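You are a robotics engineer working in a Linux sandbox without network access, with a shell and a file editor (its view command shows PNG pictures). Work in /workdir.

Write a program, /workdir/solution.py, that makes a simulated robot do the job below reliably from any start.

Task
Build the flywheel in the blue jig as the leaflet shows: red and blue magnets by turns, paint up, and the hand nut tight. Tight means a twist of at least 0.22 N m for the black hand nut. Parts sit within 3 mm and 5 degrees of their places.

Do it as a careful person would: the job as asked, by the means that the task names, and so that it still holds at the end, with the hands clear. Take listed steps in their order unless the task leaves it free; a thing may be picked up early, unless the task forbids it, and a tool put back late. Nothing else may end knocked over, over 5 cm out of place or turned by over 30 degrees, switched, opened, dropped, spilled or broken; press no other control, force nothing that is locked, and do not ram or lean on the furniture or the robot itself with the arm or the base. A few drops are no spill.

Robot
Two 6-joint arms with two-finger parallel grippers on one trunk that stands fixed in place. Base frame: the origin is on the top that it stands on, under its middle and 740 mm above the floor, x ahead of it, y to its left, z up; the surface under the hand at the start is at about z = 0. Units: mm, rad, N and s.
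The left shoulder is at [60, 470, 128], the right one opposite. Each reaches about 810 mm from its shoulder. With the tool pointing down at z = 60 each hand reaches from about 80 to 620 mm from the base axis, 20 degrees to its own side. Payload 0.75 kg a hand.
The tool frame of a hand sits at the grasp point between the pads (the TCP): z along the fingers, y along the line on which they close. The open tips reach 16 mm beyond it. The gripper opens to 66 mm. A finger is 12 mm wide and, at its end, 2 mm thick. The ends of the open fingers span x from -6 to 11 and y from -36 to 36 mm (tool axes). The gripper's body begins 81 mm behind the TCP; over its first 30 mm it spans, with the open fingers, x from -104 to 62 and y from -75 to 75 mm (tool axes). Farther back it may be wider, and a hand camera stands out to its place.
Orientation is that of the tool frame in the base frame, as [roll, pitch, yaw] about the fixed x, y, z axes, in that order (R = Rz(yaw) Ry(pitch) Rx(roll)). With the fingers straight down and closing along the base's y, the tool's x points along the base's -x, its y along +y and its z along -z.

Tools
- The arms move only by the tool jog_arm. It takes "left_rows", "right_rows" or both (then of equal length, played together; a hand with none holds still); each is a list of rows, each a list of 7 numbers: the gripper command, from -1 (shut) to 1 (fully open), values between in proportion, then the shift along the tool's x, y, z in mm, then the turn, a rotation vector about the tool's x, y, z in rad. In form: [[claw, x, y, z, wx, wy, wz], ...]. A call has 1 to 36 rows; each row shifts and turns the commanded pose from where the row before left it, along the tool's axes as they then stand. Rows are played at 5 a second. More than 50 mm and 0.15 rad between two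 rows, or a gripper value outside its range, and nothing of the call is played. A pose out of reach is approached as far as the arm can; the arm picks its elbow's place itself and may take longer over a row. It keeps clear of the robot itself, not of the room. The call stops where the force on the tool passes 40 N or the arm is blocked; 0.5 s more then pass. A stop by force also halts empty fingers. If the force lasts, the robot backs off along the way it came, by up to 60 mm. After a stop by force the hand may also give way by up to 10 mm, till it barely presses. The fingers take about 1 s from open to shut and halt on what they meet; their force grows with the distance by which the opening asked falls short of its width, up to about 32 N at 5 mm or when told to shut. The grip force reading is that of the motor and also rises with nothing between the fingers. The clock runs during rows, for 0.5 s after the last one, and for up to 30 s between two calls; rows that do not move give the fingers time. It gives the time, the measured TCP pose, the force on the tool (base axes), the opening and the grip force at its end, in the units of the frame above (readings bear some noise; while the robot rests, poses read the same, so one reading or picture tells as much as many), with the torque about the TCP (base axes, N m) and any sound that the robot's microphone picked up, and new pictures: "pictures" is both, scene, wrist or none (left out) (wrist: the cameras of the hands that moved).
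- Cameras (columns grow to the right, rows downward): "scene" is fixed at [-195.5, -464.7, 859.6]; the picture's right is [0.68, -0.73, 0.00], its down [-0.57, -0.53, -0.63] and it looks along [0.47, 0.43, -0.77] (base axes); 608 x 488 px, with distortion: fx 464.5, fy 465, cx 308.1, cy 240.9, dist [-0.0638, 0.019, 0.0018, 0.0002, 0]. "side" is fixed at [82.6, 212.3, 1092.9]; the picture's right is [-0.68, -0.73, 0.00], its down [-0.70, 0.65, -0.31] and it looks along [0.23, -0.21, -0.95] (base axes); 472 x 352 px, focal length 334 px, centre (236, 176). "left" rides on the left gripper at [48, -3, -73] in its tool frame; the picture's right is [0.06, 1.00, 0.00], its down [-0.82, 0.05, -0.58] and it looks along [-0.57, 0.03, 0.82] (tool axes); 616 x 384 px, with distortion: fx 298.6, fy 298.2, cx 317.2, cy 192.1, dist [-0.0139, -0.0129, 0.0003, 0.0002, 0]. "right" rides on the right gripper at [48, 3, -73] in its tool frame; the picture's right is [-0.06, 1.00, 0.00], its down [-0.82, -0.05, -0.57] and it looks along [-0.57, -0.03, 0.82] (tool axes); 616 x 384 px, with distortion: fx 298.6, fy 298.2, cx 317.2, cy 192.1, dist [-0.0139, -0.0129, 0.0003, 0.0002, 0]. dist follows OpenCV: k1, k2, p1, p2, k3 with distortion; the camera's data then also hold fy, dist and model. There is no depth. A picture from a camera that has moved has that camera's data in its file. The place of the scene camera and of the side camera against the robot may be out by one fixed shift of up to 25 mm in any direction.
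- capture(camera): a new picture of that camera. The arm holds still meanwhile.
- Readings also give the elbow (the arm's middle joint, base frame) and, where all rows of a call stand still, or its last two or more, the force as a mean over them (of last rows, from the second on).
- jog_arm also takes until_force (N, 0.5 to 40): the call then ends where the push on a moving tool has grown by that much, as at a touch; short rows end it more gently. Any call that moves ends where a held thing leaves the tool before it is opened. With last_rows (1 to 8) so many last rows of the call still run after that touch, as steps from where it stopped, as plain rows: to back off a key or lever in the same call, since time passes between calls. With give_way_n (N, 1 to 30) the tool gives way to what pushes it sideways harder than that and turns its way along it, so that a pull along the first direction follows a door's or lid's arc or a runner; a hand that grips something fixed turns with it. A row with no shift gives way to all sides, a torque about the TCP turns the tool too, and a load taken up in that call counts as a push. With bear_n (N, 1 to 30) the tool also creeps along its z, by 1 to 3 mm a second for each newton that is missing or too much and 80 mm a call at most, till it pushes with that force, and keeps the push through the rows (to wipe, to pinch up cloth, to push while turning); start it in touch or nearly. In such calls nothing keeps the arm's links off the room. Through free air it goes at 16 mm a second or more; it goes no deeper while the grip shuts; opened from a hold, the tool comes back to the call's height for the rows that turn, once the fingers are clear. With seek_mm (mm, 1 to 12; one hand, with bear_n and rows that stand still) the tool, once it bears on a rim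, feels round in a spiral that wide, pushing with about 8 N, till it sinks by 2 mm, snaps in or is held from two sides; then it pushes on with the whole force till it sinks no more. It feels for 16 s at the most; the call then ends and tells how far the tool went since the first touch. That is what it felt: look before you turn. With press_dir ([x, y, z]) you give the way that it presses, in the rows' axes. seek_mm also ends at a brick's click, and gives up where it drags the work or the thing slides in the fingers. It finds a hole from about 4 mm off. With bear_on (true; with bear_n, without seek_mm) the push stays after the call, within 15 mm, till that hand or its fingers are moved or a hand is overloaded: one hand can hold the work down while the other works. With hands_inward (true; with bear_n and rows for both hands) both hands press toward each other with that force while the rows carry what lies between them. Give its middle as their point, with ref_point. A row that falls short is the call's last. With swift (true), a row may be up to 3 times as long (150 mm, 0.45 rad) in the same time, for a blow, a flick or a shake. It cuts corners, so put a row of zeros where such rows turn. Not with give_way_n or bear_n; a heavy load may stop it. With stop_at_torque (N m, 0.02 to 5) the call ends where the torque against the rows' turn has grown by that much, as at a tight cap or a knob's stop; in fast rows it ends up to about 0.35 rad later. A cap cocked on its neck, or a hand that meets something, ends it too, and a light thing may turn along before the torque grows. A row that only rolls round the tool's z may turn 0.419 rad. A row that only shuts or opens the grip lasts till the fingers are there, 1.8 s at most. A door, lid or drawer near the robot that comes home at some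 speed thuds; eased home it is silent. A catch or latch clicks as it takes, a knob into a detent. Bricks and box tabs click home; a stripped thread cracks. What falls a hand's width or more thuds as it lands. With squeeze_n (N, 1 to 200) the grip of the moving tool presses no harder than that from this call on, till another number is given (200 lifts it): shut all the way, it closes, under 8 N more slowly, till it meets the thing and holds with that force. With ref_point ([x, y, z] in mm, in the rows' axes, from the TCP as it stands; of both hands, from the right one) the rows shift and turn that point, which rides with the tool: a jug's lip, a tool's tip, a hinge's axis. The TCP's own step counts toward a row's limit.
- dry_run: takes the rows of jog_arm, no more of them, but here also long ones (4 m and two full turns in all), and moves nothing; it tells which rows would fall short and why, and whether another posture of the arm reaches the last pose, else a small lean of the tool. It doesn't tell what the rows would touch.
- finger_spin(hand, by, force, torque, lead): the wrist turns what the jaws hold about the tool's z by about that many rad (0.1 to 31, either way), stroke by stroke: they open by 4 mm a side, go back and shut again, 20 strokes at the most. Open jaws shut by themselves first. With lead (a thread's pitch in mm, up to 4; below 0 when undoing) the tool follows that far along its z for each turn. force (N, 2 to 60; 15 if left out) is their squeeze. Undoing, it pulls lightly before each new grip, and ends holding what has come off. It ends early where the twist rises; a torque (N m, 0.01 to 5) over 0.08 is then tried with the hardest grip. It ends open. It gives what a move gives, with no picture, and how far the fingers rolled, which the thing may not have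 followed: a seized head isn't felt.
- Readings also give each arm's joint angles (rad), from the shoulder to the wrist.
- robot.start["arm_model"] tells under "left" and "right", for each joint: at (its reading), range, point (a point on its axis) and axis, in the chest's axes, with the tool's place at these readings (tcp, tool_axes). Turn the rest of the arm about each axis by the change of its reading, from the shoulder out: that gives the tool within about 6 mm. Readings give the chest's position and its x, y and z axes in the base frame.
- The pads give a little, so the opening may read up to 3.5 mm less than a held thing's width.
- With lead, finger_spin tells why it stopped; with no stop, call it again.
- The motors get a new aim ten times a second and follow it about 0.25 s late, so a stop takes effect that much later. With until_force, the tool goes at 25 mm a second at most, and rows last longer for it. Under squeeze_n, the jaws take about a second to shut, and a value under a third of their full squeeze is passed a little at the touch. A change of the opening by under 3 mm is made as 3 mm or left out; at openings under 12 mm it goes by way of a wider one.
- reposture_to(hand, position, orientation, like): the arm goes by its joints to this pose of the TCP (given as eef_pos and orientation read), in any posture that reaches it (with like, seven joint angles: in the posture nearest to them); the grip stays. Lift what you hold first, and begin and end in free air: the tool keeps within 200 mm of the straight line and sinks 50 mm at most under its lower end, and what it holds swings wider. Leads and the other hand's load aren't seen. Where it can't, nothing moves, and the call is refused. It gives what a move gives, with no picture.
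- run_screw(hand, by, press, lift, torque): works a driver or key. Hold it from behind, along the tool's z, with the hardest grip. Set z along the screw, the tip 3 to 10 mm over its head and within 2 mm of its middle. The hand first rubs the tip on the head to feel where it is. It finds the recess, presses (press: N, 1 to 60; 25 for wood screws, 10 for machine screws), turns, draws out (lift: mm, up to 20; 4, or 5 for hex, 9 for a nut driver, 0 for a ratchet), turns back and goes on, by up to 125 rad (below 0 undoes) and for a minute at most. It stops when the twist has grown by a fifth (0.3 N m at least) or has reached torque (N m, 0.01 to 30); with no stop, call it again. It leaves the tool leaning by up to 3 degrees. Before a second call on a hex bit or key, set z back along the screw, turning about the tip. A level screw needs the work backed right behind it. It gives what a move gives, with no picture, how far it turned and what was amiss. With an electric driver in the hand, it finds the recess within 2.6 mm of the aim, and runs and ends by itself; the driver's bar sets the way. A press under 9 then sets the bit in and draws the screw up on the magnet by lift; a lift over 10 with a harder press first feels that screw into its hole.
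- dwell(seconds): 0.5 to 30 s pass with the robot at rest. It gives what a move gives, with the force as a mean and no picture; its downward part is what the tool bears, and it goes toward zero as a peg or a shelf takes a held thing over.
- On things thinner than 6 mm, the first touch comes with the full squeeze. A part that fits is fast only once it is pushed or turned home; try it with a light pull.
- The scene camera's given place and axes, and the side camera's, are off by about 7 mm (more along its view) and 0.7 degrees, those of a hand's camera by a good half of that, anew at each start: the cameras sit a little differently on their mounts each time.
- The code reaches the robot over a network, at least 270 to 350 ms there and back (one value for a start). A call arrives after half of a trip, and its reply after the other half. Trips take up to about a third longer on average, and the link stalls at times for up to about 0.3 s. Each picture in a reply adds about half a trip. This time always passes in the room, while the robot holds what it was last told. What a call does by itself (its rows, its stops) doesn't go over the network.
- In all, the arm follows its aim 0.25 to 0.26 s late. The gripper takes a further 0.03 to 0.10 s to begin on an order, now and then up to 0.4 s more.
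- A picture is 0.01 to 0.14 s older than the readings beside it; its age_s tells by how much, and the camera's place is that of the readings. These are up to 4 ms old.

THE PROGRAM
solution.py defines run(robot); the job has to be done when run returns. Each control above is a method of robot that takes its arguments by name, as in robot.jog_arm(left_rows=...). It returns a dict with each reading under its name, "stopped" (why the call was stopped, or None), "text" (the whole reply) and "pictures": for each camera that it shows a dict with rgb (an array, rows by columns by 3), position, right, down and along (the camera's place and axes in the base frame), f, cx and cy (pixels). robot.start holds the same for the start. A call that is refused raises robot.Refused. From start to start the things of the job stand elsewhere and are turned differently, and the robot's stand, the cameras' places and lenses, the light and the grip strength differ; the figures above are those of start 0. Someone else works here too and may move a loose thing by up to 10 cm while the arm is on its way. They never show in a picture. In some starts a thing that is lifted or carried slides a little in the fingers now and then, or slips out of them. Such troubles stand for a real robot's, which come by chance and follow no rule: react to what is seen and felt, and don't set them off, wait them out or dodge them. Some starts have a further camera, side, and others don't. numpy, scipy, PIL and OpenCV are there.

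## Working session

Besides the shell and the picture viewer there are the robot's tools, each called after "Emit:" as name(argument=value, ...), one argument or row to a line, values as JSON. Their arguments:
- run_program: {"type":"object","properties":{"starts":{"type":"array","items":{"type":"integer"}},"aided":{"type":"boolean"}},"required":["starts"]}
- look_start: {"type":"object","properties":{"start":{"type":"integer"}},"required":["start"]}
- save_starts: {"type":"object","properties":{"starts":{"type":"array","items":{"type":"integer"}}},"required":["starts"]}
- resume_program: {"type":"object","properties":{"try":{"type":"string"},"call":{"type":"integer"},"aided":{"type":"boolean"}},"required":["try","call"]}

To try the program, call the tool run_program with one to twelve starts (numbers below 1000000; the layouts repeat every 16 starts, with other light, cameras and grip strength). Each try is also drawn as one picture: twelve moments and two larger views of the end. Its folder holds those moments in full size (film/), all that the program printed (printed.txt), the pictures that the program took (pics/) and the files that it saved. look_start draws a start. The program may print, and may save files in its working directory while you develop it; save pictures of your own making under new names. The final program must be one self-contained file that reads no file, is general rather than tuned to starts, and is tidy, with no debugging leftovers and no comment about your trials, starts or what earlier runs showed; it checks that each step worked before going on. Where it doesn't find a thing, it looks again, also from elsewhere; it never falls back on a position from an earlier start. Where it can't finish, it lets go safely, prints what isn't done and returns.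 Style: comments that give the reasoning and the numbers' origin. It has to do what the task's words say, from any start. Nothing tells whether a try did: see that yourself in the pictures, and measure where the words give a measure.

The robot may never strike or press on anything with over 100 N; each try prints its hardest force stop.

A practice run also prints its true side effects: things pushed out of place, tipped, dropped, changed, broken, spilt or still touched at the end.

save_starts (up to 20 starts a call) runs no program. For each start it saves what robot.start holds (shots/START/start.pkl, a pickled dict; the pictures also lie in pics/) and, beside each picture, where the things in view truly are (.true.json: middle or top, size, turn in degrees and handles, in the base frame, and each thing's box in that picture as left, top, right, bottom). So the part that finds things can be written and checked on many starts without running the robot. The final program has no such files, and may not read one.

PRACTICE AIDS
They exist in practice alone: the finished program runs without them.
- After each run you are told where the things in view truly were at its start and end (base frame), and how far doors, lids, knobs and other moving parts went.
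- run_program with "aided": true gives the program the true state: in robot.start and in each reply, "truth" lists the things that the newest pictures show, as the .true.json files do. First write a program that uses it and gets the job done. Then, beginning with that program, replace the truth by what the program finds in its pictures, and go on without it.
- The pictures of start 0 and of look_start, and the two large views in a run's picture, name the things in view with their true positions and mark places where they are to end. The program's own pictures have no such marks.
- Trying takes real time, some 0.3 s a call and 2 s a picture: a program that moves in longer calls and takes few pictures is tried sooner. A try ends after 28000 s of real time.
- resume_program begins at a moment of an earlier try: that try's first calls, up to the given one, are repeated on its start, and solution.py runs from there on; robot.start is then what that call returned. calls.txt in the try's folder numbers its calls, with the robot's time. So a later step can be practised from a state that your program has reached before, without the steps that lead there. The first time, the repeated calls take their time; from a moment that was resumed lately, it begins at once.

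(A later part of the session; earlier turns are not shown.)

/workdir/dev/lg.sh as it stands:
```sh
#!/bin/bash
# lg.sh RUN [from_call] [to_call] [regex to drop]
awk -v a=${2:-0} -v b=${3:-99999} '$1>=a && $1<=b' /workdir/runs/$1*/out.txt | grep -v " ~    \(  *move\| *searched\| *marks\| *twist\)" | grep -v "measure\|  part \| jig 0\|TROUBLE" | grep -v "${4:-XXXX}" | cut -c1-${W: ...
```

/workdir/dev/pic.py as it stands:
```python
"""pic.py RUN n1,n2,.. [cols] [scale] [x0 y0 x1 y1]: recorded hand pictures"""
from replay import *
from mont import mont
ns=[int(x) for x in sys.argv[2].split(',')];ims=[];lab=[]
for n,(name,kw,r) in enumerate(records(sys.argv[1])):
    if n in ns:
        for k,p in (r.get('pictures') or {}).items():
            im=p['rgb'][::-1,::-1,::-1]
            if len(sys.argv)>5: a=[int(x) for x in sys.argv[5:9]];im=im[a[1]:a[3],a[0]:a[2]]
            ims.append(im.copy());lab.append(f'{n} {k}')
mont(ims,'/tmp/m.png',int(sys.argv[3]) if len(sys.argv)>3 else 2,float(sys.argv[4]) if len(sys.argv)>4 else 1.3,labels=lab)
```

View /tmp/m.png

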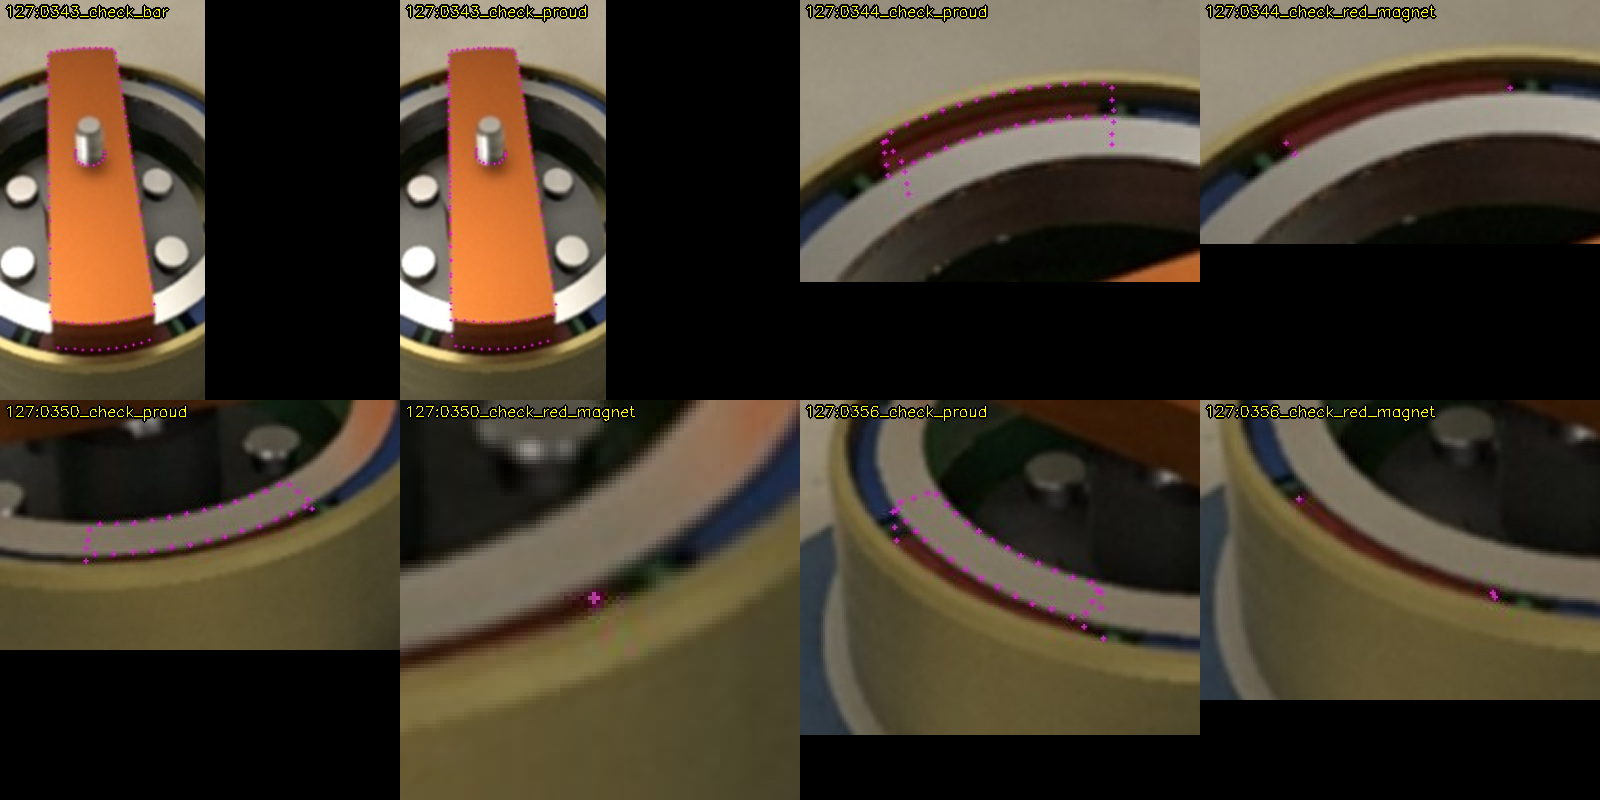

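```bash
cd /workdir; W=170 dev/lg.sh 022_start118 200 212 'XXXX'; cd dev; cat ck.py | head -40; python3 pic.py 022_start118 205,208,211 3 1
```

```text
200 649 ~       truth red magnet [368.0, -189.0, 63.0] yaw 0.0 tilt 1
201 650 ~       truth red magnet [367.0, -188.0, 48.0] yaw 2.0 tilt 0
203 656    check seated 0.42 = 0.52 0.81, 1.00 [-1.1 2.2 0.5|-0.0 -0.0 2.0] proud 0.36 = 0.50 0.72 [-2.3 0.9 3.8|1.6 1.5 3.1]
203 656 PART red magnet 0.35 (445.6 -391.9 -0.0 t0.0 h-72.0) ('right', 0.3)
204 661    fit red magnet 0.09 = 0.26 0.34, 1.00 (435.4 -388.3 0.4 t0.4 h-72.9) [-10.2 3.7 0.4|-0.3 -0.2 -0.9]
204 661 ~      overlap 0.04 gap -1.6
204 661    fit red magnet 0.40 = 0.55 0.72, 1.00 (437.4 -372.0 3.4 t90.0 h-63.1) [-2.3 8.1 -7.4|83.0 34.8 7.0]
204 661 ~      overlap 0.01 gap -2.2
204 661    fit red magnet 0.56 = 0.66 0.85, 1.00 (438.4 -371.5 4.0 t89.7 h114.5) [-1.5 8.6 -9.1|-50.2 113.2 -124.2]
204 661 ~      overlap 0.02 gap -2.2
204 661    fit red magnet 0.06 = 0.18 0.33, 1.00 (436.0 -388.5 23.9 t179.7 h137.3) [-9.6 3.4 -0.1|-57.6 170.5 -0.4]
204 661 ~      overlap 0.04 gap -1.6
204 661    fit red magnet 0.09 = 0.26 0.34, 1.00 (435.4 -388.3 0.4 t0.4 h-72.9) [-10.2 3.7 0.4|-0.3 -0.2 -0.9]
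204 661 ~      overlap 0.04 gap -1.6
204 661    fit red magnet 0.61 = 0.67 0.91, 1.00 (437.7 -371.9 5.8 t89.0 h110.7) [-2.1 8.2 -7.2|-54.4 112.4 -126.9]
204 661 ~      overlap 0.01 gap -2.3
204 661    fit red magnet 0.63 = 0.67 0.94, 1.00 (437.7 -371.8 4.2 t89.7 h-74.9) [-1.8 8.4 -6.6|78.8 42.8 -2.3]
204 661 ~      overlap 0.00 gap 0.0
205 667    fit red magnet 0.32 = 0.59 0.54, 1.00 (437.8 -370.7 3.8 t89.7 h113.5) [-2.2 9.3 -9.3|-49.1 114.1 -124.8]
205 667    fit red magnet 0.64 = 0.77 0.83, 1.00 (438.0 -370.5 3.9 t90.5 h-74.4) [-1.6 9.7 -7.1|79.6 43.0 -1.8]
205 667    fit red magnet 0.29 = 0.60 0.48, 1.00 (437.9 -370.5 4.1 t88.5 h111.0) [-2.0 9.5 -8.7|-53.4 112.0 -127.4]
205 667    fit red magnet 0.40 = 0.66 0.60, 1.00 (437.4 -371.2 3.5 t90.3 h-61.6) [-1.3 9.5 -7.4|80.5 41.1 8.2]
205 667    marks [0.38 0.51 0.33 0.36]
205 667 trouble: the red magnet can't be reached
206 669 PART red magnet 0.20 (438.0 -370.5 3.9 t90.5 h-74.4) None
207 672    fit red magnet 0.16 = 0.36 0.43, 1.00 (442.8 -379.8 0.0 t0.8 h129.3) [0.0 0.6 7.1|-74.7 90.9 -114.2]
207 672 ~      overlap 0.00 gap -0.2
207 672    fit red magnet 0.39 = 0.62 0.63, 1.00 (437.0 -372.0 3.0 t90.4 h-55.7) [0.4 -0.7 -0.9|5.2 -8.8 8.3]
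207 672 ~      overlap 0.01 gap -2.4
207 672    fit red magnet 0.32 = 0.57 0.56, 1.00 (437.4 -369.9 5.0 t90.2 h116.5) [-0.9 0.5 -1.2|-76.3 150.3 0.9]
207 672 ~      overlap 0.03 gap -2.5
207 672    fit red magnet 0.07 = 0.23 0.30, 1.00 (428.9 -373.0 23.8 t177.7 h-162.9) [-15.4 8.0 6.8|90.5 -56.0 -88.9]
207 672 ~      overlap 0.07 gap -1.7
207 672    fit red magnet 0.66 = 0.78 0.84, 1.00 (437.9 -370.6 3.9 t90.5 h-74.0) [-0.1 -0.1 0.0|0.1 -0.1 0.2]
207 672 ~      overlap 0.00 gap -0.2
207 672    fit red magnet 0.65 = 0.78 0.84, 1.00 (437.7 -370.3 4.4 t90.8 h-73.6) [-0.2 0.2 0.4|0.5 -0.2 0.3]
207 672 ~      overlap 0.00 gap 0.0
207 672    fit red magnet 0.65 = 0.77 0.84, 1.00 (437.8 -370.5 4.1 t90.5 h-73.5) [-0.1 0.0 0.2|0.2 -0.4 0.4]
207 672 ~      overlap 0.00 gap -0.0
208 677    fit red magnet 0.72 = 0.78 0.91, 1.00 (437.7 -371.4 3.6 t89.9 h-74.7) [-0.3 -0.9 -0.1|-0.6 -0.1 -0.2]
208 677    fit red magnet 0.71 = 0.78 0.91, 1.00 (437.7 -371.4 3.6 t89.8 h-74.8) [-0.3 -0.9 -0.1|-0.7 -0.2 -0.2]
208 677    fit red magnet 0.72 = 0.78 0.91, 1.00 (437.6 -371.4 3.7 t89.8 h-74.8) [-0.4 -0.9 -0.1|-0.7 -0.1 -0.2]
208 677    fit red magnet 0.27 = 0.49 0.54, 1.00 (435.6 -373.1 3.1 t90.0 h-58.5) [-1.4 -2.0 -0.6|4.5 -8.8 5.9]
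208 677    marks [0.58 0.55 0.55 0.29]
208 677 trouble: the red magnet can't be reached
209 679 PART red magnet 0.20 (437.7 -371.4 3.6 t89.9 h-74.7) None
210 682    fit red magnet 0.05 = 0.21 0.24, 1.00 (428.1 -390.0 -0.4 t1.1 h-72.3) [-15.5 -6.7 6.8|-79.9 -41.9 2.7]
210 682 ~      overlap 0.14 gap -1.6
210 682    fit red magnet 0.28 = 0.54 0.52, 1.00 (434.8 -373.3 3.5 t90.3 h-57.0) [-2.1 -1.5 -0.2|6.4 -10.3 5.6]
210 682 ~      overlap 0.02 gap -2.3
210 682    fit red magnet 0.34 = 0.57 0.60, 1.00 (438.7 -371.0 3.8 t89.4 h114.9) [0.8 0.3 -2.1|-77.5 151.8 -1.0]
210 682 ~      overlap 0.02 gap -2.1
210 682    fit red magnet 0.04 = 0.15 0.24, 1.00 (426.0 -378.0 24.9 t179.8 h-41.1) [-17.8 5.1 8.1|-40.8 113.3 119.4]
210 682 ~      overlap 0.11 gap -2.1
210 682    fit red magnet 0.70 = 0.77 0.92, 1.00 (437.6 -371.5 3.6 t89.8 h-74.7) [-0.1 -0.1 -0.0|-0.1 -0.1 0.0]
210 682 ~      overlap 0.00 gap -0.4
210 682    fit red magnet 0.69 = 0.77 0.90, 1.00 (437.0 -371.5 4.3 t89.9 h-75.2) [-0.7 -0.1 0.7|-0.2 0.3 -0.2]
210 682 ~      overlap 0.00 gap -0.5
210 682    fit red magnet 0.28 = 0.53 0.52, 1.00 (437.6 -370.8 6.3 t87.5 h107.8) [-0.4 0.4 0.9|-80.7 158.1 -4.0]
210 682 ~      overlap 0.00 gap -1.6
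211 687    fit red magnet 0.66 = 0.73 0.90, 1.00 (437.6 -372.6 3.6 t90.1 h-74.7) [-0.0 -1.2 -0.1|0.2 0.2 0.0]
211 687    fit red magnet 0.66 = 0.73 0.90, 1.00 (437.6 -372.7 3.7 t90.2 h-74.8) [-0.1 -1.3 0.0|0.2 0.3 0.1]
211 687    fit red magnet 0.25 = 0.48 0.53, 1.00 (438.6 -371.5 3.0 t90.2 h114.7) [0.7 -0.2 -3.0|-77.8 152.1 0.2]
211 687    fit red magnet 0.14 = 0.37 0.38, 1.00 (435.9 -375.7 4.9 t90.7 h-59.9) [-1.8 -4.3 1.1|7.0 -11.6 1.2]
211 687    marks [0.58 0.54 0.26 0.18]
211 687 trouble: the red magnet can't be reached
212 689 PART red magnet 0.20 (437.6 -372.6 3.6 t90.1 h-74.7) None
212 689 SEARCH red magnet [ 443.3  -383.16    4.68] 120
"""job_at(run, call): job from the newest checkpoint <= call, with the readings and the view of that call"""
from core import *
from replay import records
import os
_log,_snap=log,snap
exec(open('/workdir/dev/hooks.py').read());_D['replay']=True
_R={}
def recs(run):
    if run not in _R: _R.clear();_R[run]=list(records(run))
    return _R[run]
class Fake: pass
def job_at(run,call,ck=None):
    R=recs(run);rb=Fake();rb.start=R[0][2];job=Builder(rb)
    cks=[int(os.path.basename(f)[:4]) for f in glob.glob(f'/workdir/runs/{run}/ck/*.pkl')]
    ck=ck or max([c for c in cks if c<=call] or [min(cks)])
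    dev_load(job,pickle.load(open(glob.glob(f'/workdir/runs/{run}/ck/%04d.pkl'%ck)[0],'rb')))
    r=R[call][2];h=next((h for h in SIDE if h+'_rows' in R[call][1]),job.hand);job.hand=h;job.rig.take_in(h,r);job.reply=r;_D['calls']=call
    return job
def pictured(run,a=0,b=10**9): return [i for i,r in enumerate(recs(run)) if a<=i<=b and i and r[2].get('pictures')]
import core as _core
_core.pose_text=pose_text
```

View /tmp/m.png

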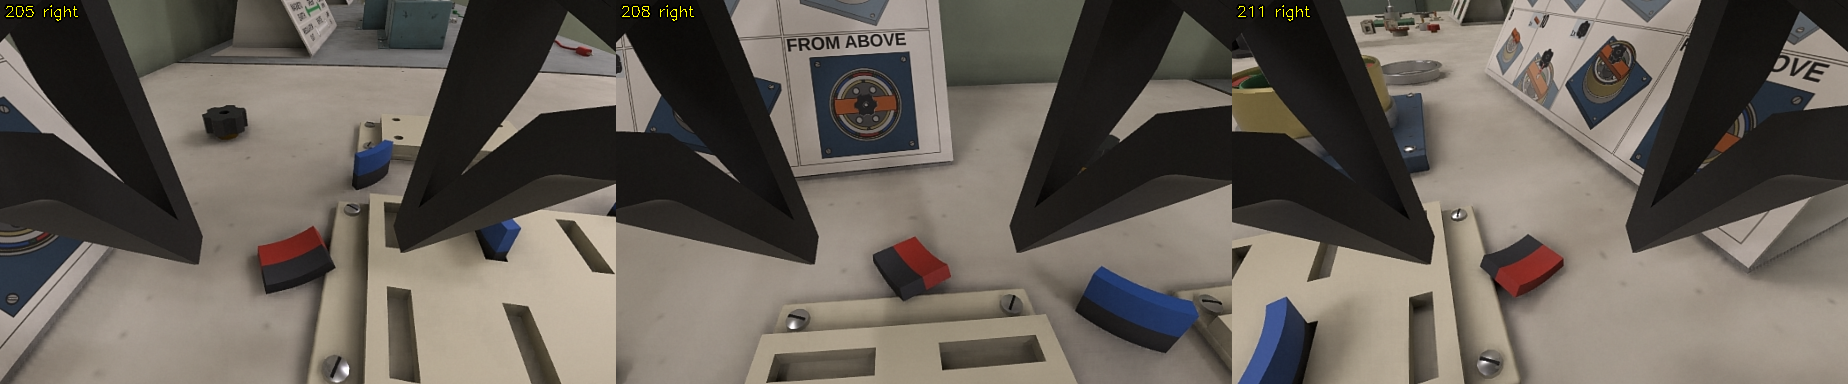

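```bash
cd /workdir; grep "  part rivet" runs/022_start114/out.txt; W=130 dev/lg.sh 022_start114 45 260 'overlap\|feel\|fit \|over \|depth\|room\|sink\|guide\| at \[' | head -120
```

```text
30 137   part rivet 0.60 (395.9 -587.0 -0.0 t0.0 h0.0)
30 137   part rivet 0.58 (198.4 -243.0 -0.0 t0.0 h0.0)
30 137   part rivet 0.57 (142.2 -625.7 -0.0 t0.0 h0.0)
30 137   part rivet 0.50 (169.8 -362.6 -0.0 t0.0 h0.0)
30 137   part rivet 0.47 (269.8 -502.4 -0.0 t0.0 h0.0)
30 137   part rivet 0.44 (204.0 -481.7 -0.0 t0.0 h0.0)
48 221    grip 30.3 of 31.0
49 223 ~       truth flywheel hub [471.0, -144.0, 39.0] yaw 160.0 tilt 0
49 223    deliver ('cost 0.0', '(0.0 0.0 34.0 t0.0 h0.0)')
50 231 ~       truth flywheel hub [322.0, -191.0, 109.0] yaw -90.0 tilt 0
51 233 ~       truth flywheel hub [321.0, -190.0, 75.0] yaw -90.0 tilt 0
52 235 ~       truth flywheel hub [320.0, -191.0, 64.0] yaw -90.0 tilt 0
53 238 ~       truth flywheel hub [320.0, -190.0, 46.0] yaw -90.0 tilt 0
56 245    check seated 0.25 = 0.31 0.80, 1.00 [-0.5 -0.1 0.1|0.4 0.3 0.1] proud 0.25 = 0.31 0.80 [-0.5 -0.1 0.2|0.6 0.6 0.2]
56 245 PART rivet 0.60 (395.9 -587.0 -0.0 t0.0 h0.0) ('right', 0.0)
58 257 ~       truth steel rivet [337.0, -598.0, 4.0] yaw 113.0 tilt 80
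58 257    marks [0.06 0.06 0.07 0.06]
58 257 SEARCH rivet [ 395.9  -587.04   11.  ] 120
63 274   found rivet 0.53 (318.0 -593.8 2.3 t80.0 h0.0)
65 283    marks [0.17 0.22 0.06 0.08]
65 283 PART rivet 1.22 (317.5 -599.3 1.9 t80.0 h8.8) ('right', 5.7)
67 296    marks [0.23 0.22 0.18 0.15]
67 296    plan cost 5.9 lean 34 opening 21 goal (463.4 -231.2 0.0 t0.0 h-80.0)
72 308 ~       truth steel rivet [336.0, -594.0, 4.0] yaw 109.0 tilt 80
72 308    grip 9.9 of 11.0
73 310 ~       truth steel rivet [335.0, -593.0, 31.0] yaw 109.0 tilt 80
73 310    deliver None
74 319 ~       truth steel rivet [178.0, -183.0, 54.0] yaw -87.0 tilt 62
75 321 ~       truth steel rivet [166.0, -166.0, 24.0] yaw -83.0 tilt 62
76 327 ~       truth steel rivet [168.0, -167.0, 10.0] yaw -88.0 tilt 80
76 327    put down [0.0 0.0 0.5|0.1 0.3 -0.3]
77 328 ~       truth steel rivet [170.0, -173.0, 4.0] yaw -95.0 tilt 80
78 330 PART rivet 2.00 (174.5 -170.1 2.3 t80.0 h180.0) ('right', 5.7)
81 348    marks [0.25 0.25 0.26 0.25]
81 348    plan cost 6.0 lean 38 opening 21 goal (163.6 -170.2 0.0 t0.0 h-100.0)
84 358 ~       truth steel rivet [170.0, -172.0, 4.0] yaw -95.0 tilt 80
84 358    grip 9.7 of 11.0
85 360 ~       truth steel rivet [170.0, -172.0, 31.0] yaw -95.0 tilt 80
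85 360    deliver ('cost 2.9', 'spot (163.6 -170.2 0.0 t0.0 h-100.0)')
86 369 ~       truth steel rivet [169.0, -169.0, 25.0] yaw -40.0 tilt 1
87 370 ~       truth steel rivet [170.0, -169.0, 11.0] yaw -40.0 tilt 1
87 370    put down [0.9 -0.2 0.1|0.0 -0.3 -0.1]
88 372 ~       truth steel rivet [171.0, -169.0, 11.0] yaw -40.0 tilt 0
89 374 ~       truth steel rivet [170.0, -169.0, 11.0] yaw -40.0 tilt 0
89 374 PART rivet 2.00 (164.5 -170.4 0.0 t0.0 h-100.0) ('right', 0.0)
91 383    marks [0.27 0.27 0.46 0.39]
91 383    plan cost 0.1 lean 1 opening 21 goal 20
95 394 ~       truth steel rivet [169.0, -168.0, 11.0] yaw -40.0 tilt 8
95 394    grip 9.7 of 11.0
96 396 ~       truth steel rivet [167.0, -170.0, 38.0] yaw -40.0 tilt 8
96 396    deliver ('cost 0.2', '(0.0 27.0 22.0 t0.0 h30.0)')
97 400 ~       truth steel rivet [320.0, -162.0, 69.0] yaw -11.0 tilt 4
98 403 ~       truth steel rivet [320.0, -162.0, 56.0] yaw -11.0 tilt 3
99 405 ~       truth steel rivet [320.0, -162.0, 46.0] yaw -11.0 tilt 4
100 406 ~       truth steel rivet [320.0, -163.0, 43.0] yaw -11.0 tilt 4
101 408 ~       truth steel rivet [319.0, -163.0, 43.0] yaw -11.0 tilt 4
102 409 ~       truth steel rivet [320.0, -162.0, 33.0] yaw -19.0 tilt 0
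104 415    check seated 0.43 = 0.68 0.63, 1.00 [-0.7 0.2 0.1|-0.0 0.0 0.0] proud 0.42 = 0.66 0.63 [-2.3 -1.2 1.9|-0.8 1.1 0.0]
104 415 PART rivet 0.58 (198.4 -243.0 -0.0 t0.0 h0.0) ('right', 0.3)
106 426    marks [0.21 0.21 0.29 0.24]
106 426    plan cost 0.3 lean 0 opening 21 goal 20
110 436 ~       truth steel rivet [205.0, -243.0, 11.0] yaw 20.0 tilt 1
110 436    grip 9.5 of 11.0
111 438 ~       truth steel rivet [204.0, -244.0, 39.0] yaw 20.0 tilt 1
111 438    deliver ('cost 0.3', '(-0.0 -27.0 22.0 t0.0 h30.0)')
112 443 ~       truth steel rivet [320.0, -215.0, 68.0] yaw 50.0 tilt 1
113 445 ~       truth steel rivet [321.0, -216.0, 56.0] yaw 50.0 tilt 1
114 447 ~       truth steel rivet [320.0, -216.0, 46.0] yaw 50.0 tilt 0
115 449 ~       truth steel rivet [319.0, -216.0, 44.0] yaw 50.0 tilt 0
116 450 ~       truth steel rivet [319.0, -216.0, 43.0] yaw 50.0 tilt 0
117 451 ~       truth steel rivet [320.0, -217.0, 33.0] yaw 68.0 tilt 0
119 457    check seated 0.56 = 0.81 0.69, 1.00 [-0.1 -0.4 -0.2|0.1 0.0 0.2] proud 0.60 = 0.81 0.74 [0.0 -1.5 1.9|2.0 -0.4 0.2]
119 457 PART rivet 0.57 (142.2 -625.7 -0.0 t0.0 h0.0) ('right', 0.1)
121 470    marks [0.21 0.21 0.33 0.28]
121 470    plan cost 0.1 lean 0 opening 21 goal 5
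124 480 ~       truth steel rivet [149.0, -628.0, 11.0] yaw -55.0 tilt 1
124 480    grip 9.5 of 11.0
125 482 ~       truth steel rivet [148.0, -627.0, 38.0] yaw -55.0 tilt 1
125 482    deliver ('cost 0.0', '(23.4 13.5 22.0 t0.0 h105.0)')
126 490 ~       truth steel rivet [344.0, -176.0, 67.0] yaw 47.0 tilt 1
127 492 ~       truth steel rivet [344.0, -176.0, 55.0] yaw 47.0 tilt 0
128 494 ~       truth steel rivet [343.0, -175.0, 44.0] yaw 47.0 tilt 1
129 496 ~       truth steel rivet [343.0, -175.0, 37.0] yaw 46.0 tilt 1
130 497 ~       truth steel rivet [343.0, -176.0, 38.0] yaw 46.0 tilt 1
131 499 ~       truth steel rivet [343.0, -176.0, 33.0] yaw 47.0 tilt 0
133 505    check seated 0.40 = 0.67 0.59, 1.00 [-0.8 0.1 -0.2|-0.0 0.0 0.4] proud 0.41 = 0.71 0.58 [-2.1 -0.3 2.0|-3.1 -2.2 0.4]
133 505 PART rivet 0.50 (169.8 -362.6 -0.0 t0.0 h0.0) ('right', 0.9)
135 518    marks [0.24 0.2  0.2  0.2 ]
135 518    plan cost 0.9 lean 0 opening 21 goal 9
139 530 ~       truth steel rivet [177.0, -362.0, 11.0] yaw 71.0 tilt 2
139 530    grip 9.7 of 11.0
140 532 ~       truth steel rivet [176.0, -363.0, 38.0] yaw 71.0 tilt 3
140 532    deliver ('cost 0.7', '(-23.4 -13.5 22.0 t0.0 h-15.0)')
141 537 ~       truth steel rivet [297.0, -202.0, 68.0] yaw 56.0 tilt 1
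142 539 ~       truth steel rivet [297.0, -202.0, 57.0] yaw 56.0 tilt 1
143 541 ~       truth steel rivet [297.0, -203.0, 45.0] yaw 56.0 tilt 1
144 543 ~       truth steel rivet [297.0, -203.0, 42.0] yaw 55.0 tilt 0
146 546 ~       truth steel rivet [297.0, -203.0, 33.0] yaw 51.0 tilt 0
148 551    check seated 0.32 = 0.66 0.48, 1.00 [-0.6 0.6 -0.2|0.0 -0.1 0.3] proud 0.40 = 0.69 0.57 [-1.1 0.1 2.3|1.7 -4.3 0.3]
148 551 PART rivet 0.47 (269.8 -502.4 -0.0 t0.0 h0.0) ('right', 0.2)
150 561    marks [0.16 0.09]
150 561 SEARCH rivet [ 269.76 -502.42   11.  ] 120
153 570   found rivet 0.52 (511.7 -561.0 -0.0 t0.0 h0.0)
155 580    marks [0.21 0.21 0.3  0.26]
155 580 PART rivet 1.30 (513.2 -563.8 0.0 t0.5 h-0.1) ('right', 0.2)
157 592    marks [0.21 0.21 0.34 0.28]
157 592    plan cost 0.2 lean 0 opening 21 goal 1
161 601 ~       truth steel rivet [520.0, -563.0, 11.0] yaw 140.0 tilt 1
161 601    grip 9.5 of 11.0
162 603 ~       truth steel rivet [520.0, -562.0, 37.0] yaw 140.0 tilt 1
162 603    deliver ('cost 0.3', '(-23.4 13.5 22.0 t0.0 h-15.0)')
163 610 ~       truth steel rivet [296.0, -175.0, 67.0] yaw 125.0 tilt 1
164 613 ~       truth steel rivet [298.0, -176.0, 54.0] yaw 125.0 tilt 0
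165 615 ~       truth steel rivet [297.0, -176.0, 45.0] yaw 125.0 tilt 0
165 615 ~       truth steel rivet [343.0, -177.0, 33.0] yaw 46.0 tilt 0
166 616 ~       truth steel rivet [297.0, -176.0, 43.0] yaw 125.0 tilt 0
166 616 ~       truth steel rivet [344.0, -177.0, 33.0] yaw 46.0 tilt 0
168 619 ~       truth steel rivet [297.0, -176.0, 33.0] yaw 131.0 tilt 0
170 625    check seated 0.32 = 0.66 0.48, 1.00 [-0.2 0.4 -0.1|-0.0 0.0 0.1] proud 0.33 = 0.67 0.49 [-1.8 0.6 2.3|-2.5 -2.0 0.2]
170 625 PART rivet 0.44 (204.0 -481.7 -0.0 t0.0 h0.0) ('right', 2.2)
172 638    marks [0.12 0.1  0.14]
172 638 SEARCH rivet [ 203.98 -481.71   11.  ] 120
178 662   found rivet 0.48 (250.9 -410.7 16.3 t80.0 h-96.0)
180 670    marks [0.1  0.07 0.09]
180 670   found rivet 0.47 (184.4 -463.5 -0.0 t0.0 h0.0)
183 686    marks [0.04 0.05 0.04]
```

```bash
cd /workdir; grep -E "found rivet|marks \[|PART|TROUBLE|SEARCH|plan cost|grip " runs/022_start114/out.txt | awk '$1>=172' | grep -v " ~" | cut -c1-100 | awk '/found/{printf "\n%s",$0;next} /marks/{printf " | %s %s %s %s %s",$3,$4,$5,$6,$7;next}{printf "\n%s",$0}' | grep -n "" | sed -n '1,200p' | cut -c1-130 | grep -v "found.*0\.0[0-9] *0\.0" | head -90
```

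```text
1: | marks [0.12 0.1 0.14] 
2:172 638 SEARCH rivet [ 203.98 -481.71   11.  ] 120
7:189 715   found rivet 0.41 (513.8 -562.3 -0.0 t0.0 h0.0)
8:190 719   found rivet 0.41 (232.3 -330.6 5.0 t0.0 h0.0)
12:197 750   found rivet 0.37 (222.9 -339.3 -0.0 t0.0 h0.0) | marks [0.1 0.09]  
13:199 758 SEARCH rivet [ 313.58 -190.63    0.  ] 600
14:201 764   found rivet 0.56 (277.8 -174.4 34.0 t0.0 h0.0) | marks [0.08 0.12 0.07 0.11]
15:218 842   found rivet 0.69 (319.0 -193.5 58.0 t0.0 h0.0) | marks [0.11]   
16:232 912   found rivet 0.50 (309.0 -228.1 34.0 t0.0 h0.0) | marks [0.07 0.1 0.1 0.12]
17:237 936   found rivet 0.48 (381.6 -134.6 16.3 t80.0 h96.0) | marks [0.05]   
18:239 947   found rivet 0.47 (317.2 -186.0 60.3 t80.0 h72.0) | marks [0.14 0.1 0.37 0.2
19:241 956 PART rivet 1.37 (313.9 -193.9 80.5 t178.3 h-142.2) ('right', 9.5)
20:242 964 SEARCH rivet [ 313.54 -194.03   69.47] 120
21:249 994   found rivet 0.49 (312.6 -208.0 58.0 t0.0 h0.0) | marks [0.11 0.1 0.11] 
23:253 1011   found rivet 0.45 (245.5 -340.9 5.0 t0.0 h0.0) | marks [0.15 0.12 0.13 0.12]
24:255 1021 SEARCH rivet [ 313.58 -190.63    0.  ] 600
26:288 1180   found rivet 0.47 (261.8 -413.8 16.3 t80.0 h96.0) | marks [0.13 0.15 0.1 0.12]
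27:291 1196   found rivet 0.45 (536.8 11.5 22.0 t180.0 h0.0)
28:292 1202   found rivet 0.44 (304.6 -419.8 16.3 t80.0 h96.0)
30:295 1218   found rivet 0.42 (228.2 -380.7 7.3 t80.0 h24.0)
32:298 1235   found rivet 0.39 (394.6 -379.1 16.3 t80.0 h-96.0)
36:314 1307   found rivet 0.31 (50.8 -135.4 2.3 t80.0 h168.0)
37:315 1313   found rivet 0.30 (138.2 16.6 2.3 t80.0 h0.0)
38:316 1318 SEARCH rivet [ 313.58 -190.63    0.  ] 600
40:348 1478   found rivet 0.64 (318.8 -193.0 58.0 t0.0 h0.0)
41:354 1506   found rivet 0.54 (311.4 -171.8 39.0 t0.0 h0.0) | marks [0.15]   
43:358 1524   found rivet 0.49 (371.1 -268.2 16.3 t80.0 h0.0) | marks [0.12 0.12 0.11 0.09]
44:360 1533   found rivet 0.48 (645.7 115.0 2.3 t80.0 h48.0)
46:363 1552   found rivet 0.45 (220.0 -339.4 22.0 t180.0 h0.0) | marks [0.13 0.13 0.1 ]
47:365 1563   found rivet 0.45 (245.3 -340.8 5.0 t0.0 h0.0) | marks [0.29 0.05 0.25 0.05]
48:367 1571 PART rivet 1.29 (262.2 -357.0 6.5 t77.5 h112.8) None | marks [0.27 0.18 0.09 0.08]
49:369 1581 TROUBLE the rivet can't be reached
50:370 1583 PART rivet 0.20 (260.4 -358.3 6.4 t77.4 h112.2) None | marks [0.13 0.06 0.04 0.03]
51:372 1591 SEARCH rivet [ 260.06 -347.57    8.87] 120
52:380 1622   found rivet 0.52 (228.7 -360.1 2.3 t80.0 h96.0) | marks [0.1 0.09]  
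53:382 1632   found rivet 0.47 (225.1 -383.9 16.3 t80.0 h0.0)
55:385 1646 SEARCH rivet [ 313.58 -190.63    0.  ] 600
56:408 1756   found rivet 0.47 (488.7 -467.2 2.3 t80.0 h96.0) | marks [0.18 0.14 0.2 0.
57:410 1765 PART rivet 1.20 (488.3 -451.7 2.3 t80.2 h93.5) None | marks [0.21 0.42 0.4 0.17]
58:412 1775 TROUBLE the rivet can't be reached
59:413 1778 PART rivet 0.20 (497.1 -440.1 -0.3 t8.1 h0.4) None | marks [0.12 0. 0.15 0.
60:415 1789 SEARCH rivet [ 496.46 -441.48   10.61] 120
61:420 1807   found rivet 0.46 (484.9 -460.8 2.3 t80.0 h0.0) | marks [0.12 0.11 0.33 0.31]
62:422 1817 PART rivet 1.33 (504.1 -439.9 2.2 t80.3 h-86.7) None
63:424 1830 TROUBLE the rivet can't be reached
64:425 1833 PART rivet 0.20 (500.3 -444.0 -0.4 t0.1 h-0.0) None | marks [0.45 0.08 0. 0.3
65:428 1849 TROUBLE the rivet can't be reached
66:429 1852 PART rivet 0.20 (498.7 -442.6 -0.5 t0.1 h-0.0) None | marks [0.11 0.11 0.07 0.08]
67:431 1861 SEARCH rivet [ 498.66 -442.62   10.54] 120
70:441 1898   found rivet 0.45 (378.5 -429.5 16.3 t80.0 h0.0) | marks [0.12 0.13 0.13 0.12]
```

```bash
cd /workdir; cat src/g_bench.py
```

```text
# ------------------------------------------------------------------- bench

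def post(radius, height):
    return Shape([tube(0, radius, 0, height)], [arc(radius, z, step=radius / 3) for z in (0, height)])


# The robot's own feet, and the pole in its middle.
ROBOT_PARTS = [(post(52, 110), np.eye(4)), (post(35, 500), np.eye(4))] + [
    (shape, shift(*at[:2])) for at in SHOULDER.values() for shape in (post(108, 14), post(72, 130))]
# The parts lie within this box round the jig. Beyond it are the wall and other people's benches.
AREA = np.array([[-330, -540], [390, 500]])
WALLS = Shape([block(415, 999, -999, 999, 0, 999), block(250, 999, -999, -640, 0, 400)])


def peaks(image, least):
    """Pixel positions of the local maxima over `least`, highest first."""
    rows, columns = np.nonzero((image >= cv2.dilate(image, np.ones((7, 7)))) & (image > least))
    return np.c_[columns, rows][np.argsort(-image[rows, columns])]


def blobs(picture, evidence, radius, least=25):
    """Where the evidence gathers in patches the size of a thing with this radius (mm), on the table."""
    scale = picture.focal[0] / norm(picture.ground(picture.centre, 0) - picture.pose[:3, 3]).clip(120, 1200)
    step = int(1 + radius * scale / 12)
    small = cv2.resize(evidence, None, fx=1 / step, fy=1 / step, interpolation=cv2.INTER_AREA).astype(np.float32)
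    return (peaks(cv2.GaussianBlur(small, (0, 0), .6 * radius * scale / step), least) + .5) * step - .5


class Bench:
    """Where everything is, as far as it has been seen."""

    def __init__(self, calibration):
        self.calibration = calibration
        self.fixtures = {}  # shapes by name; the calibration keeps their places
        self.leaflet = None
        self.loose, self.seated = [], []
        self.doubtful = {name: [] for name in KINDS}  # finds that came next in the survey
        self.mistaken = []  # parts that a closer look didn't bear out

    def jig(self):
        return self.calibration.place("jig")

    def assembly(self, but=None):
        return [(JIG, np.eye(4))] + [(part.kind.shape, part.pose) for part in self.seated if part is not but]

    def built(self, but=None):
        """The jig with all that is in it, in the base frame."""
        return [(shape, self.jig() @ pose) for shape, pose in self.assembly(but)]

    def guide(self, step):
        return next((part for part in self.seated if part.kind.name == step.guide), None)

    def offset(self, step):
        """How far the part that guides a step's parts, and with it their seats, is from where the leaflet has it."""
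        guide = self.guide(step)
        return guide.pose @ inverse(guide.seat) if guide else np.eye(4)

    def free_seats(self, step):
        """The step's free seats, in each turn that fits."""
        taken = [part.seat for part in self.seated if part.kind.name == step.name]
        free = [seat for seat in step.seats if all(norm((seat - other)[:3, 3]) > 1 for other in taken)]
        free = free[:max(DEV_LIMITS.get(step.name, 99) - len(taken), 0)]  #DEV
        return (np.reshape(free, (-1, 1, 4, 4)) @ turns(KINDS[step.name].symmetry)).reshape(-1, 4, 4)

    @contextmanager
    def without(self, part):
        """The bench as it will be once that part has been taken."""
        loose, self.loose = self.loose, [other for other in self.loose if other is not part]
        yield
        self.loose = loose

    def racks(self):
        return [(shape, self.calibration.place(name)) for name, shape in self.fixtures.items() if name != "jig"]

    def furniture(self):
        """What never holds a part. Until the leaflet is found it is taken to stand as near as it can."""
        if "jig" not in self.fixtures:
            return ROBOT_PARTS
        return ROBOT_PARTS + [(LEAFLET, self.jig() @ shift(190) if self.leaflet is None else self.leaflet)]

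    def obstacles(self, but=None):
        found = self.furniture() + self.racks() + [(p.kind.shape, p.pose) for p in self.loose if p is not but]
        if "jig" in self.fixtures:
            found += self.built(but) + [(WALLS, self.jig())]
        return found

    def screens(self, point, but=None):
        """What may hide a thing at this point."""
        return [(shape, pose) for shape, pose in self.obstacles(but)
                if norm(apply(pose, shape.middle) - point) < shape.radius + 50 and shape is not WALLS]

    def hidden(self, points, eye, but=None):
        """Which of the points something hides from the eye."""
        hidden = np.zeros(len(points), bool)
        for shape, pose in self.obstacles(but):
            back = inverse(pose)
            hidden |= shape.hides(apply(back, points), apply(back, eye))
        return hidden

    def holds(self, point):
        local = apply(inverse(self.jig()), point)[:2]
        return (AREA[0] < local).all() and (local < AREA[1]).all()

    def tops(self, points):
        """How high the jig, what is in it or a rack stands under each of these points."""
        heights = np.arange(1, 75)
        columns = (points[:, None] * (1, 1, 0) + np.outer(heights - .5, UP)).reshape(-1, 3)
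        solid = np.zeros(len(columns), bool)
        for shape, pose in self.built() + self.racks():
            if norm((points - apply(pose, shape.middle))[:, :2]).min() < shape.bound:
                solid |= shape.distance(apply(inverse(pose), columns)) < 0
        return (solid.reshape(len(points), -1) * heights).max(1)

    def floors(self, point, thin):
        """The heights at which a part could rest near this point. A thin one stands in
        a rack's slot, which is as deep as the rack's flanges are high."""
        around = point + grid([-7, 0, 7], [-7, 0, 7], [0])
        tops = self.tops(around)
        for shape, pose in self.racks() * thin:
            tops[shape.distance(apply(inverse(pose), around * (1, 1, 0) + UP)) < 0] = FLANGE_TOP
        return np.unique(tops)

    def sight(self, view, name, screens=(), but=None):
        """Fits a fixed thing, the jig with all that is in it, where the calibration expects it."""
        shape, pose = self.fixtures[name], self.calibration.place(name)
        sighting = view.update().sighting(self.assembly(but) if name == "jig" else shape, screens)
        doubt = 2 * view.doubt(apply(pose, shape.middle), name) + spread(1, .7, .2, .3)
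        rough = doubt[2] > 5
        poses = [shift(z=h * doubt[2]) @ pose @ rot(2, a * doubt[5]) for h, a in grid(*[(-.7, 0, .7) if rough else [0]] * 2)]
        fits = [sighting.refine(start, doubt, pose, COARSE if rough else FINE)
                for _, start in sighting.search(poses, 1.3 * norm(doubt[:2 + rough]), keep=2)]
        return sighting, max(fits, key=lambda fit: fit.support)

    def measure(self, view, name):
        """Takes a fixed thing into the calibration if it shows well in the view."""
        if view.update().share(self.fixtures[name], self.calibration.place(name)) < .4:
            return False
        sighting, fit = self.sight(view, name)
        log("  measure", name, view.hand, "%.2f %.2f" % (fit.support, fit.seen))  #DEV
        if fit.support < .6 or fit.seen < .4:
            return False
        self.calibration.add(view.hand, view.q, sighting, fit, name)
        self.calibration.solve(2)
        return True

    def spot_jig(self, picture):
        """The jig's pose in a picture from any camera, as (support, pose). Of the two ways
        round that it looks alike, it stands with its key toward the worker."""
        sighting, best = Sighting(picture, picture.pose, JIG), (0, None)
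        for uv in blobs(picture, picture.colour("blue") * picture.free, 80)[:4]:
            point = picture.ground(uv, PLATE_TOP)
            pose = sighting.search(shift(*point[:2]) @ rot(2, -np.pi / 2) @ turns(30, np.pi), 80)[0][1]
            fit = sighting.refine(pose, spread(20, 20, 3, 4), tolerances=COARSE)
            if fit.seen > .55 and fit.support > best[0] and 100 < point[0] < 550 and abs(point[1]) < 400:
                best = fit.support, shift(*fit.pose[:2, 3]) @ rot(2, heading(fit.pose))
        picture.forget()
        return best

    def add_fixture(self, name, shape, pose):
        self.fixtures[name] = shape
        self.calibration.add_place(name, pose)

    def find_leaflet(self, views):
        """The leaflet stands somewhere behind the jig, facing the worker."""
        middle, found = self.jig() @ shift(220), []
        poses = [middle @ shift(0, y) @ rot(2, a * DEG) for y, a in grid([-70, 0, 70], range(-10, 11, 2))]
        for view in views:
            if view.update().share(LEAFLET, middle) > .3:
                sighting = view.sighting(LEAFLET)
                likeness, pose = sighting.search(poses, 60)[0]
                found.append((likeness, sighting.refine(pose, spread(10, 1, .3, 2), tolerances=COARSE).pose))
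                view.picture.forget()
        likeness, pose = max(found, key=lambda f: f[0], default=(0, None))
        if likeness > .3:
            self.leaflet = pose

    def find_rack(self, views, name, shape):
        """The racks are cream and screwed down square to the jig."""
        found = []
        for view in views:
            picture, sighting = view.update().picture, view.sighting(shape)
            for uv in blobs(picture, picture.colour("cream") * self.unexplained(view), shape.radius * .7, 15)[:3]:
                point = picture.ground(uv, RACK_TOP)
                if self.holds(point) and all(rack.distance(apply(inverse(at), point)) > 10 for rack, at in self.racks()):
                    likeness, pose = sighting.search([shift(*point[:2]) @ rot(2, heading(self.jig()))], 60)[0]
                    fit = sighting.refine(pose, spread(3, 2, .5, 2))
                    found.append((likeness * fit.support * (fit.seen > .55), fit.pose))
            picture.forget()
        mark, pose = max(found, key=lambda f: f[0], default=(0, None))
        if mark > .3:
            self.add_fixture(name, shape, pose)

    def unexplained(self, view, jig_known=True):
        """The pixels that show neither the fingers nor anything known."""
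        picture, mask = view.picture, view.picture.free.copy()
        for shape, pose in self.furniture() + [(p.kind.shape, p.pose) for p in self.loose] + self.built() * jig_known:
            picture.cover(apply(inverse(picture.pose) @ pose, shape.corners), mask, 3)
        return mask

    def clutter(self, view, mask):
        """How surely each pixel of the mask lies among edges of all directions that no fixed thing accounts for."""
        picture, mask = view.picture, mask.copy()
        for shape, pose in self.racks():
            for screw in shape.screws:
                picture.cover(apply(inverse(picture.pose) @ pose, arc(4.5, screw[2], *screw[:2])[:, :3]), mask, 1)
        for members, pose in self.racks() + [(self.assembly(), self.jig())]:
            sighting = view.sighting(members)
            uv, normals = sighting.drawn(pose, sighting.edges(pose))
            for ends in (uv[:, None] + normals[:, None, ::-1] * [[-4, 4], [4, -4]])[picture.inside(uv)]:
                cv2.polylines(mask, [ends.round().astype(np.int32)], False, 0, 4)
        mask = cv2.erode(mask, np.ones((3, 3)))
        # Grain gives weak edges everywhere; only what stands out of it counts.
        pairs = [cv2.subtract(np.maximum(*picture.edge_maps[k:k + 2]), 70) * mask for k in range(0, DIRECTIONS, 2)]
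        near = np.sort([cv2.GaussianBlur(cv2.dilate(pair, np.ones((5, 5))), (0, 0), 3) for pair in pairs], 0)
        return (near[0] // 2 + near[1] // 2) * mask

    def hints(self, view, kind, thorough):
        """Places at which this view may show a part of the kind. A thorough search includes the jig."""
        picture, shape, mask = view.picture, kind.shape, self.unexplained(view)
        radius, height = norm(shape.corners[:, :2]).max(), shape.middle[2]
        if kind.large and not kind.tint:  # a smooth, pale ring gives no hint, so every place is tried
            points = apply(self.jig(), grid(*(np.arange(*ends, radius) for ends in AREA.T), [height]))
            points = list(points[picture.sees(points)])
        else:
            evidence = picture.colour(kind.tint) * mask if kind.tint else self.clutter(view, mask)
            points = [picture.ground(uv, height) for uv in blobs(picture, evidence, radius, 8 if kind.large else 20)[:10]]
        if thorough and view.share(JIG, self.jig()) > .2:
            for uv in blobs(picture, self.clutter(view, self.unexplained(view, False) - mask), radius, 12)[:8]:
                ray = np.array([picture.ground(uv, z) for z in range(74, 0, -2)])
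                points.append(ray[np.argmax(ray[:, 2] < self.tops(ray) + 6)])
        return [p for p in points if self.holds(p) and norm(p - picture.pose[:3, 3]) < 520]

    def standings(self, kind, point, attitude):
        """For each floor near the point, poses that cover the ways a part may look there, upright or in that attitude."""
        looks = kind.looks(5, attitude)
        return [shift(*point[:2], z) @ looks for z in self.floors(point, attitude is None and bool(kind.tumbled))]

    def possible(self, kind, pose, but=None):
        """Whether there is room for a part of the kind, and something to rest on. This tells
        a small part from the stud, a screw, the corner of another part or a drawing in the leaflet."""
        corners = apply(pose, kind.shape.corners)
        if kind.large:
            solid = self.furniture() + self.built() + self.racks()
            return all(shape.distance(apply(inverse(at), corners)).min() > -6 for shape, at in solid)
        core, gap = apply(pose, kind.shape.core), corners[:, 2].min()
        taken, sure = np.zeros(len(core), bool), [(p.kind.shape, p.pose) for p in self.loose if p is not but and p.likeness > .45]
        for shape, at in self.furniture() + self.built() + self.racks() + sure:
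            if norm(apply(at, shape.middle) - core[0]) < shape.bound + 50:
                local = apply(inverse(at), core)
                taken |= (shape.distance(local) < 0) & (shape.hollows.distance(local) > 0 if shape.hollows else True)
                taken |= (norm(local[:, None] - shape.screws) < 6).any(1)
                gap = min(gap, shape.distance(apply(inverse(at), corners)).min())
        log("     overlap %.2f gap %.1f" % (taken.mean(), gap), level=2)  #DEV
        self.dev = taken.mean(), gap  #DEV
        return taken.mean() < .15 and gap < 4

    def candidates(self, view, kind, thorough=False):
        """What looks like a part of the kind in this view, as (likeness, pose, view). A thorough search includes tumbled ones."""
        shape, found = kind.shape, []
        for point in self.hints(view.update(), kind, thorough):
            sighting = view.sighting(shape, self.screens(point))
            for attitude in (None, *kind.tumbled * thorough):
                likeness, pose = sighting.search(np.vstack(self.standings(kind, point, attitude)), .6 * shape.radius + 4)[0]
                if likeness > .12 and self.possible(kind, pose):
                    found.append((likeness * (1 if attitude is None else .9), pose, view))
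        view.picture.forget()
        return found

    def judge(self, kind, candidates, views):
        """The candidates as parts, the likeliest first. Each is judged by all the views
        that have a free sight of it, since stains and shadows fit in few."""
        shape, parts = kind.shape, []
        for likeness, pose, source in sorted(candidates, key=lambda f: -f[0])[:40]:
            point = apply(pose, shape.middle)
            done = parts + [part for part in self.mistaken + self.loose if part.kind is kind]
            if any(norm((part.middle() - point)[:2]) < .6 * shape.radius + 4 for part in done):
                continue
            screens, marks = self.screens(point), [.3]
            for view in views:
                sighting = view.sighting(shape, screens)
                near = norm(point - sighting.eye) < 520
                if view is source or near and view.share(shape, pose) > .9 and len(sighting.edges(pose)) > 15:
                    marks.append(sighting.slide(pose, 3 + 2 * norm((view.doubt(point) + source.doubt(point))[:3]))[0])
            parts.append(Part(kind, pose, (np.mean(marks) + likeness) / 2))
        for view in views:
            view.picture.forget()
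        return [part for part in sorted(parts, key=lambda p: -p.likeness) if part.likeness > .22]

    def scan(self, views, kind, wanted):
        """Takes the likeliest parts of the kind in these views into the list of loose ones."""
        parts = self.judge(kind, [found for view in views for found in self.candidates(view, kind)], views)
        self.loose += parts[:wanted]
        self.doubtful[kind.name] = parts[wanted:2 * wanted + 1]
```

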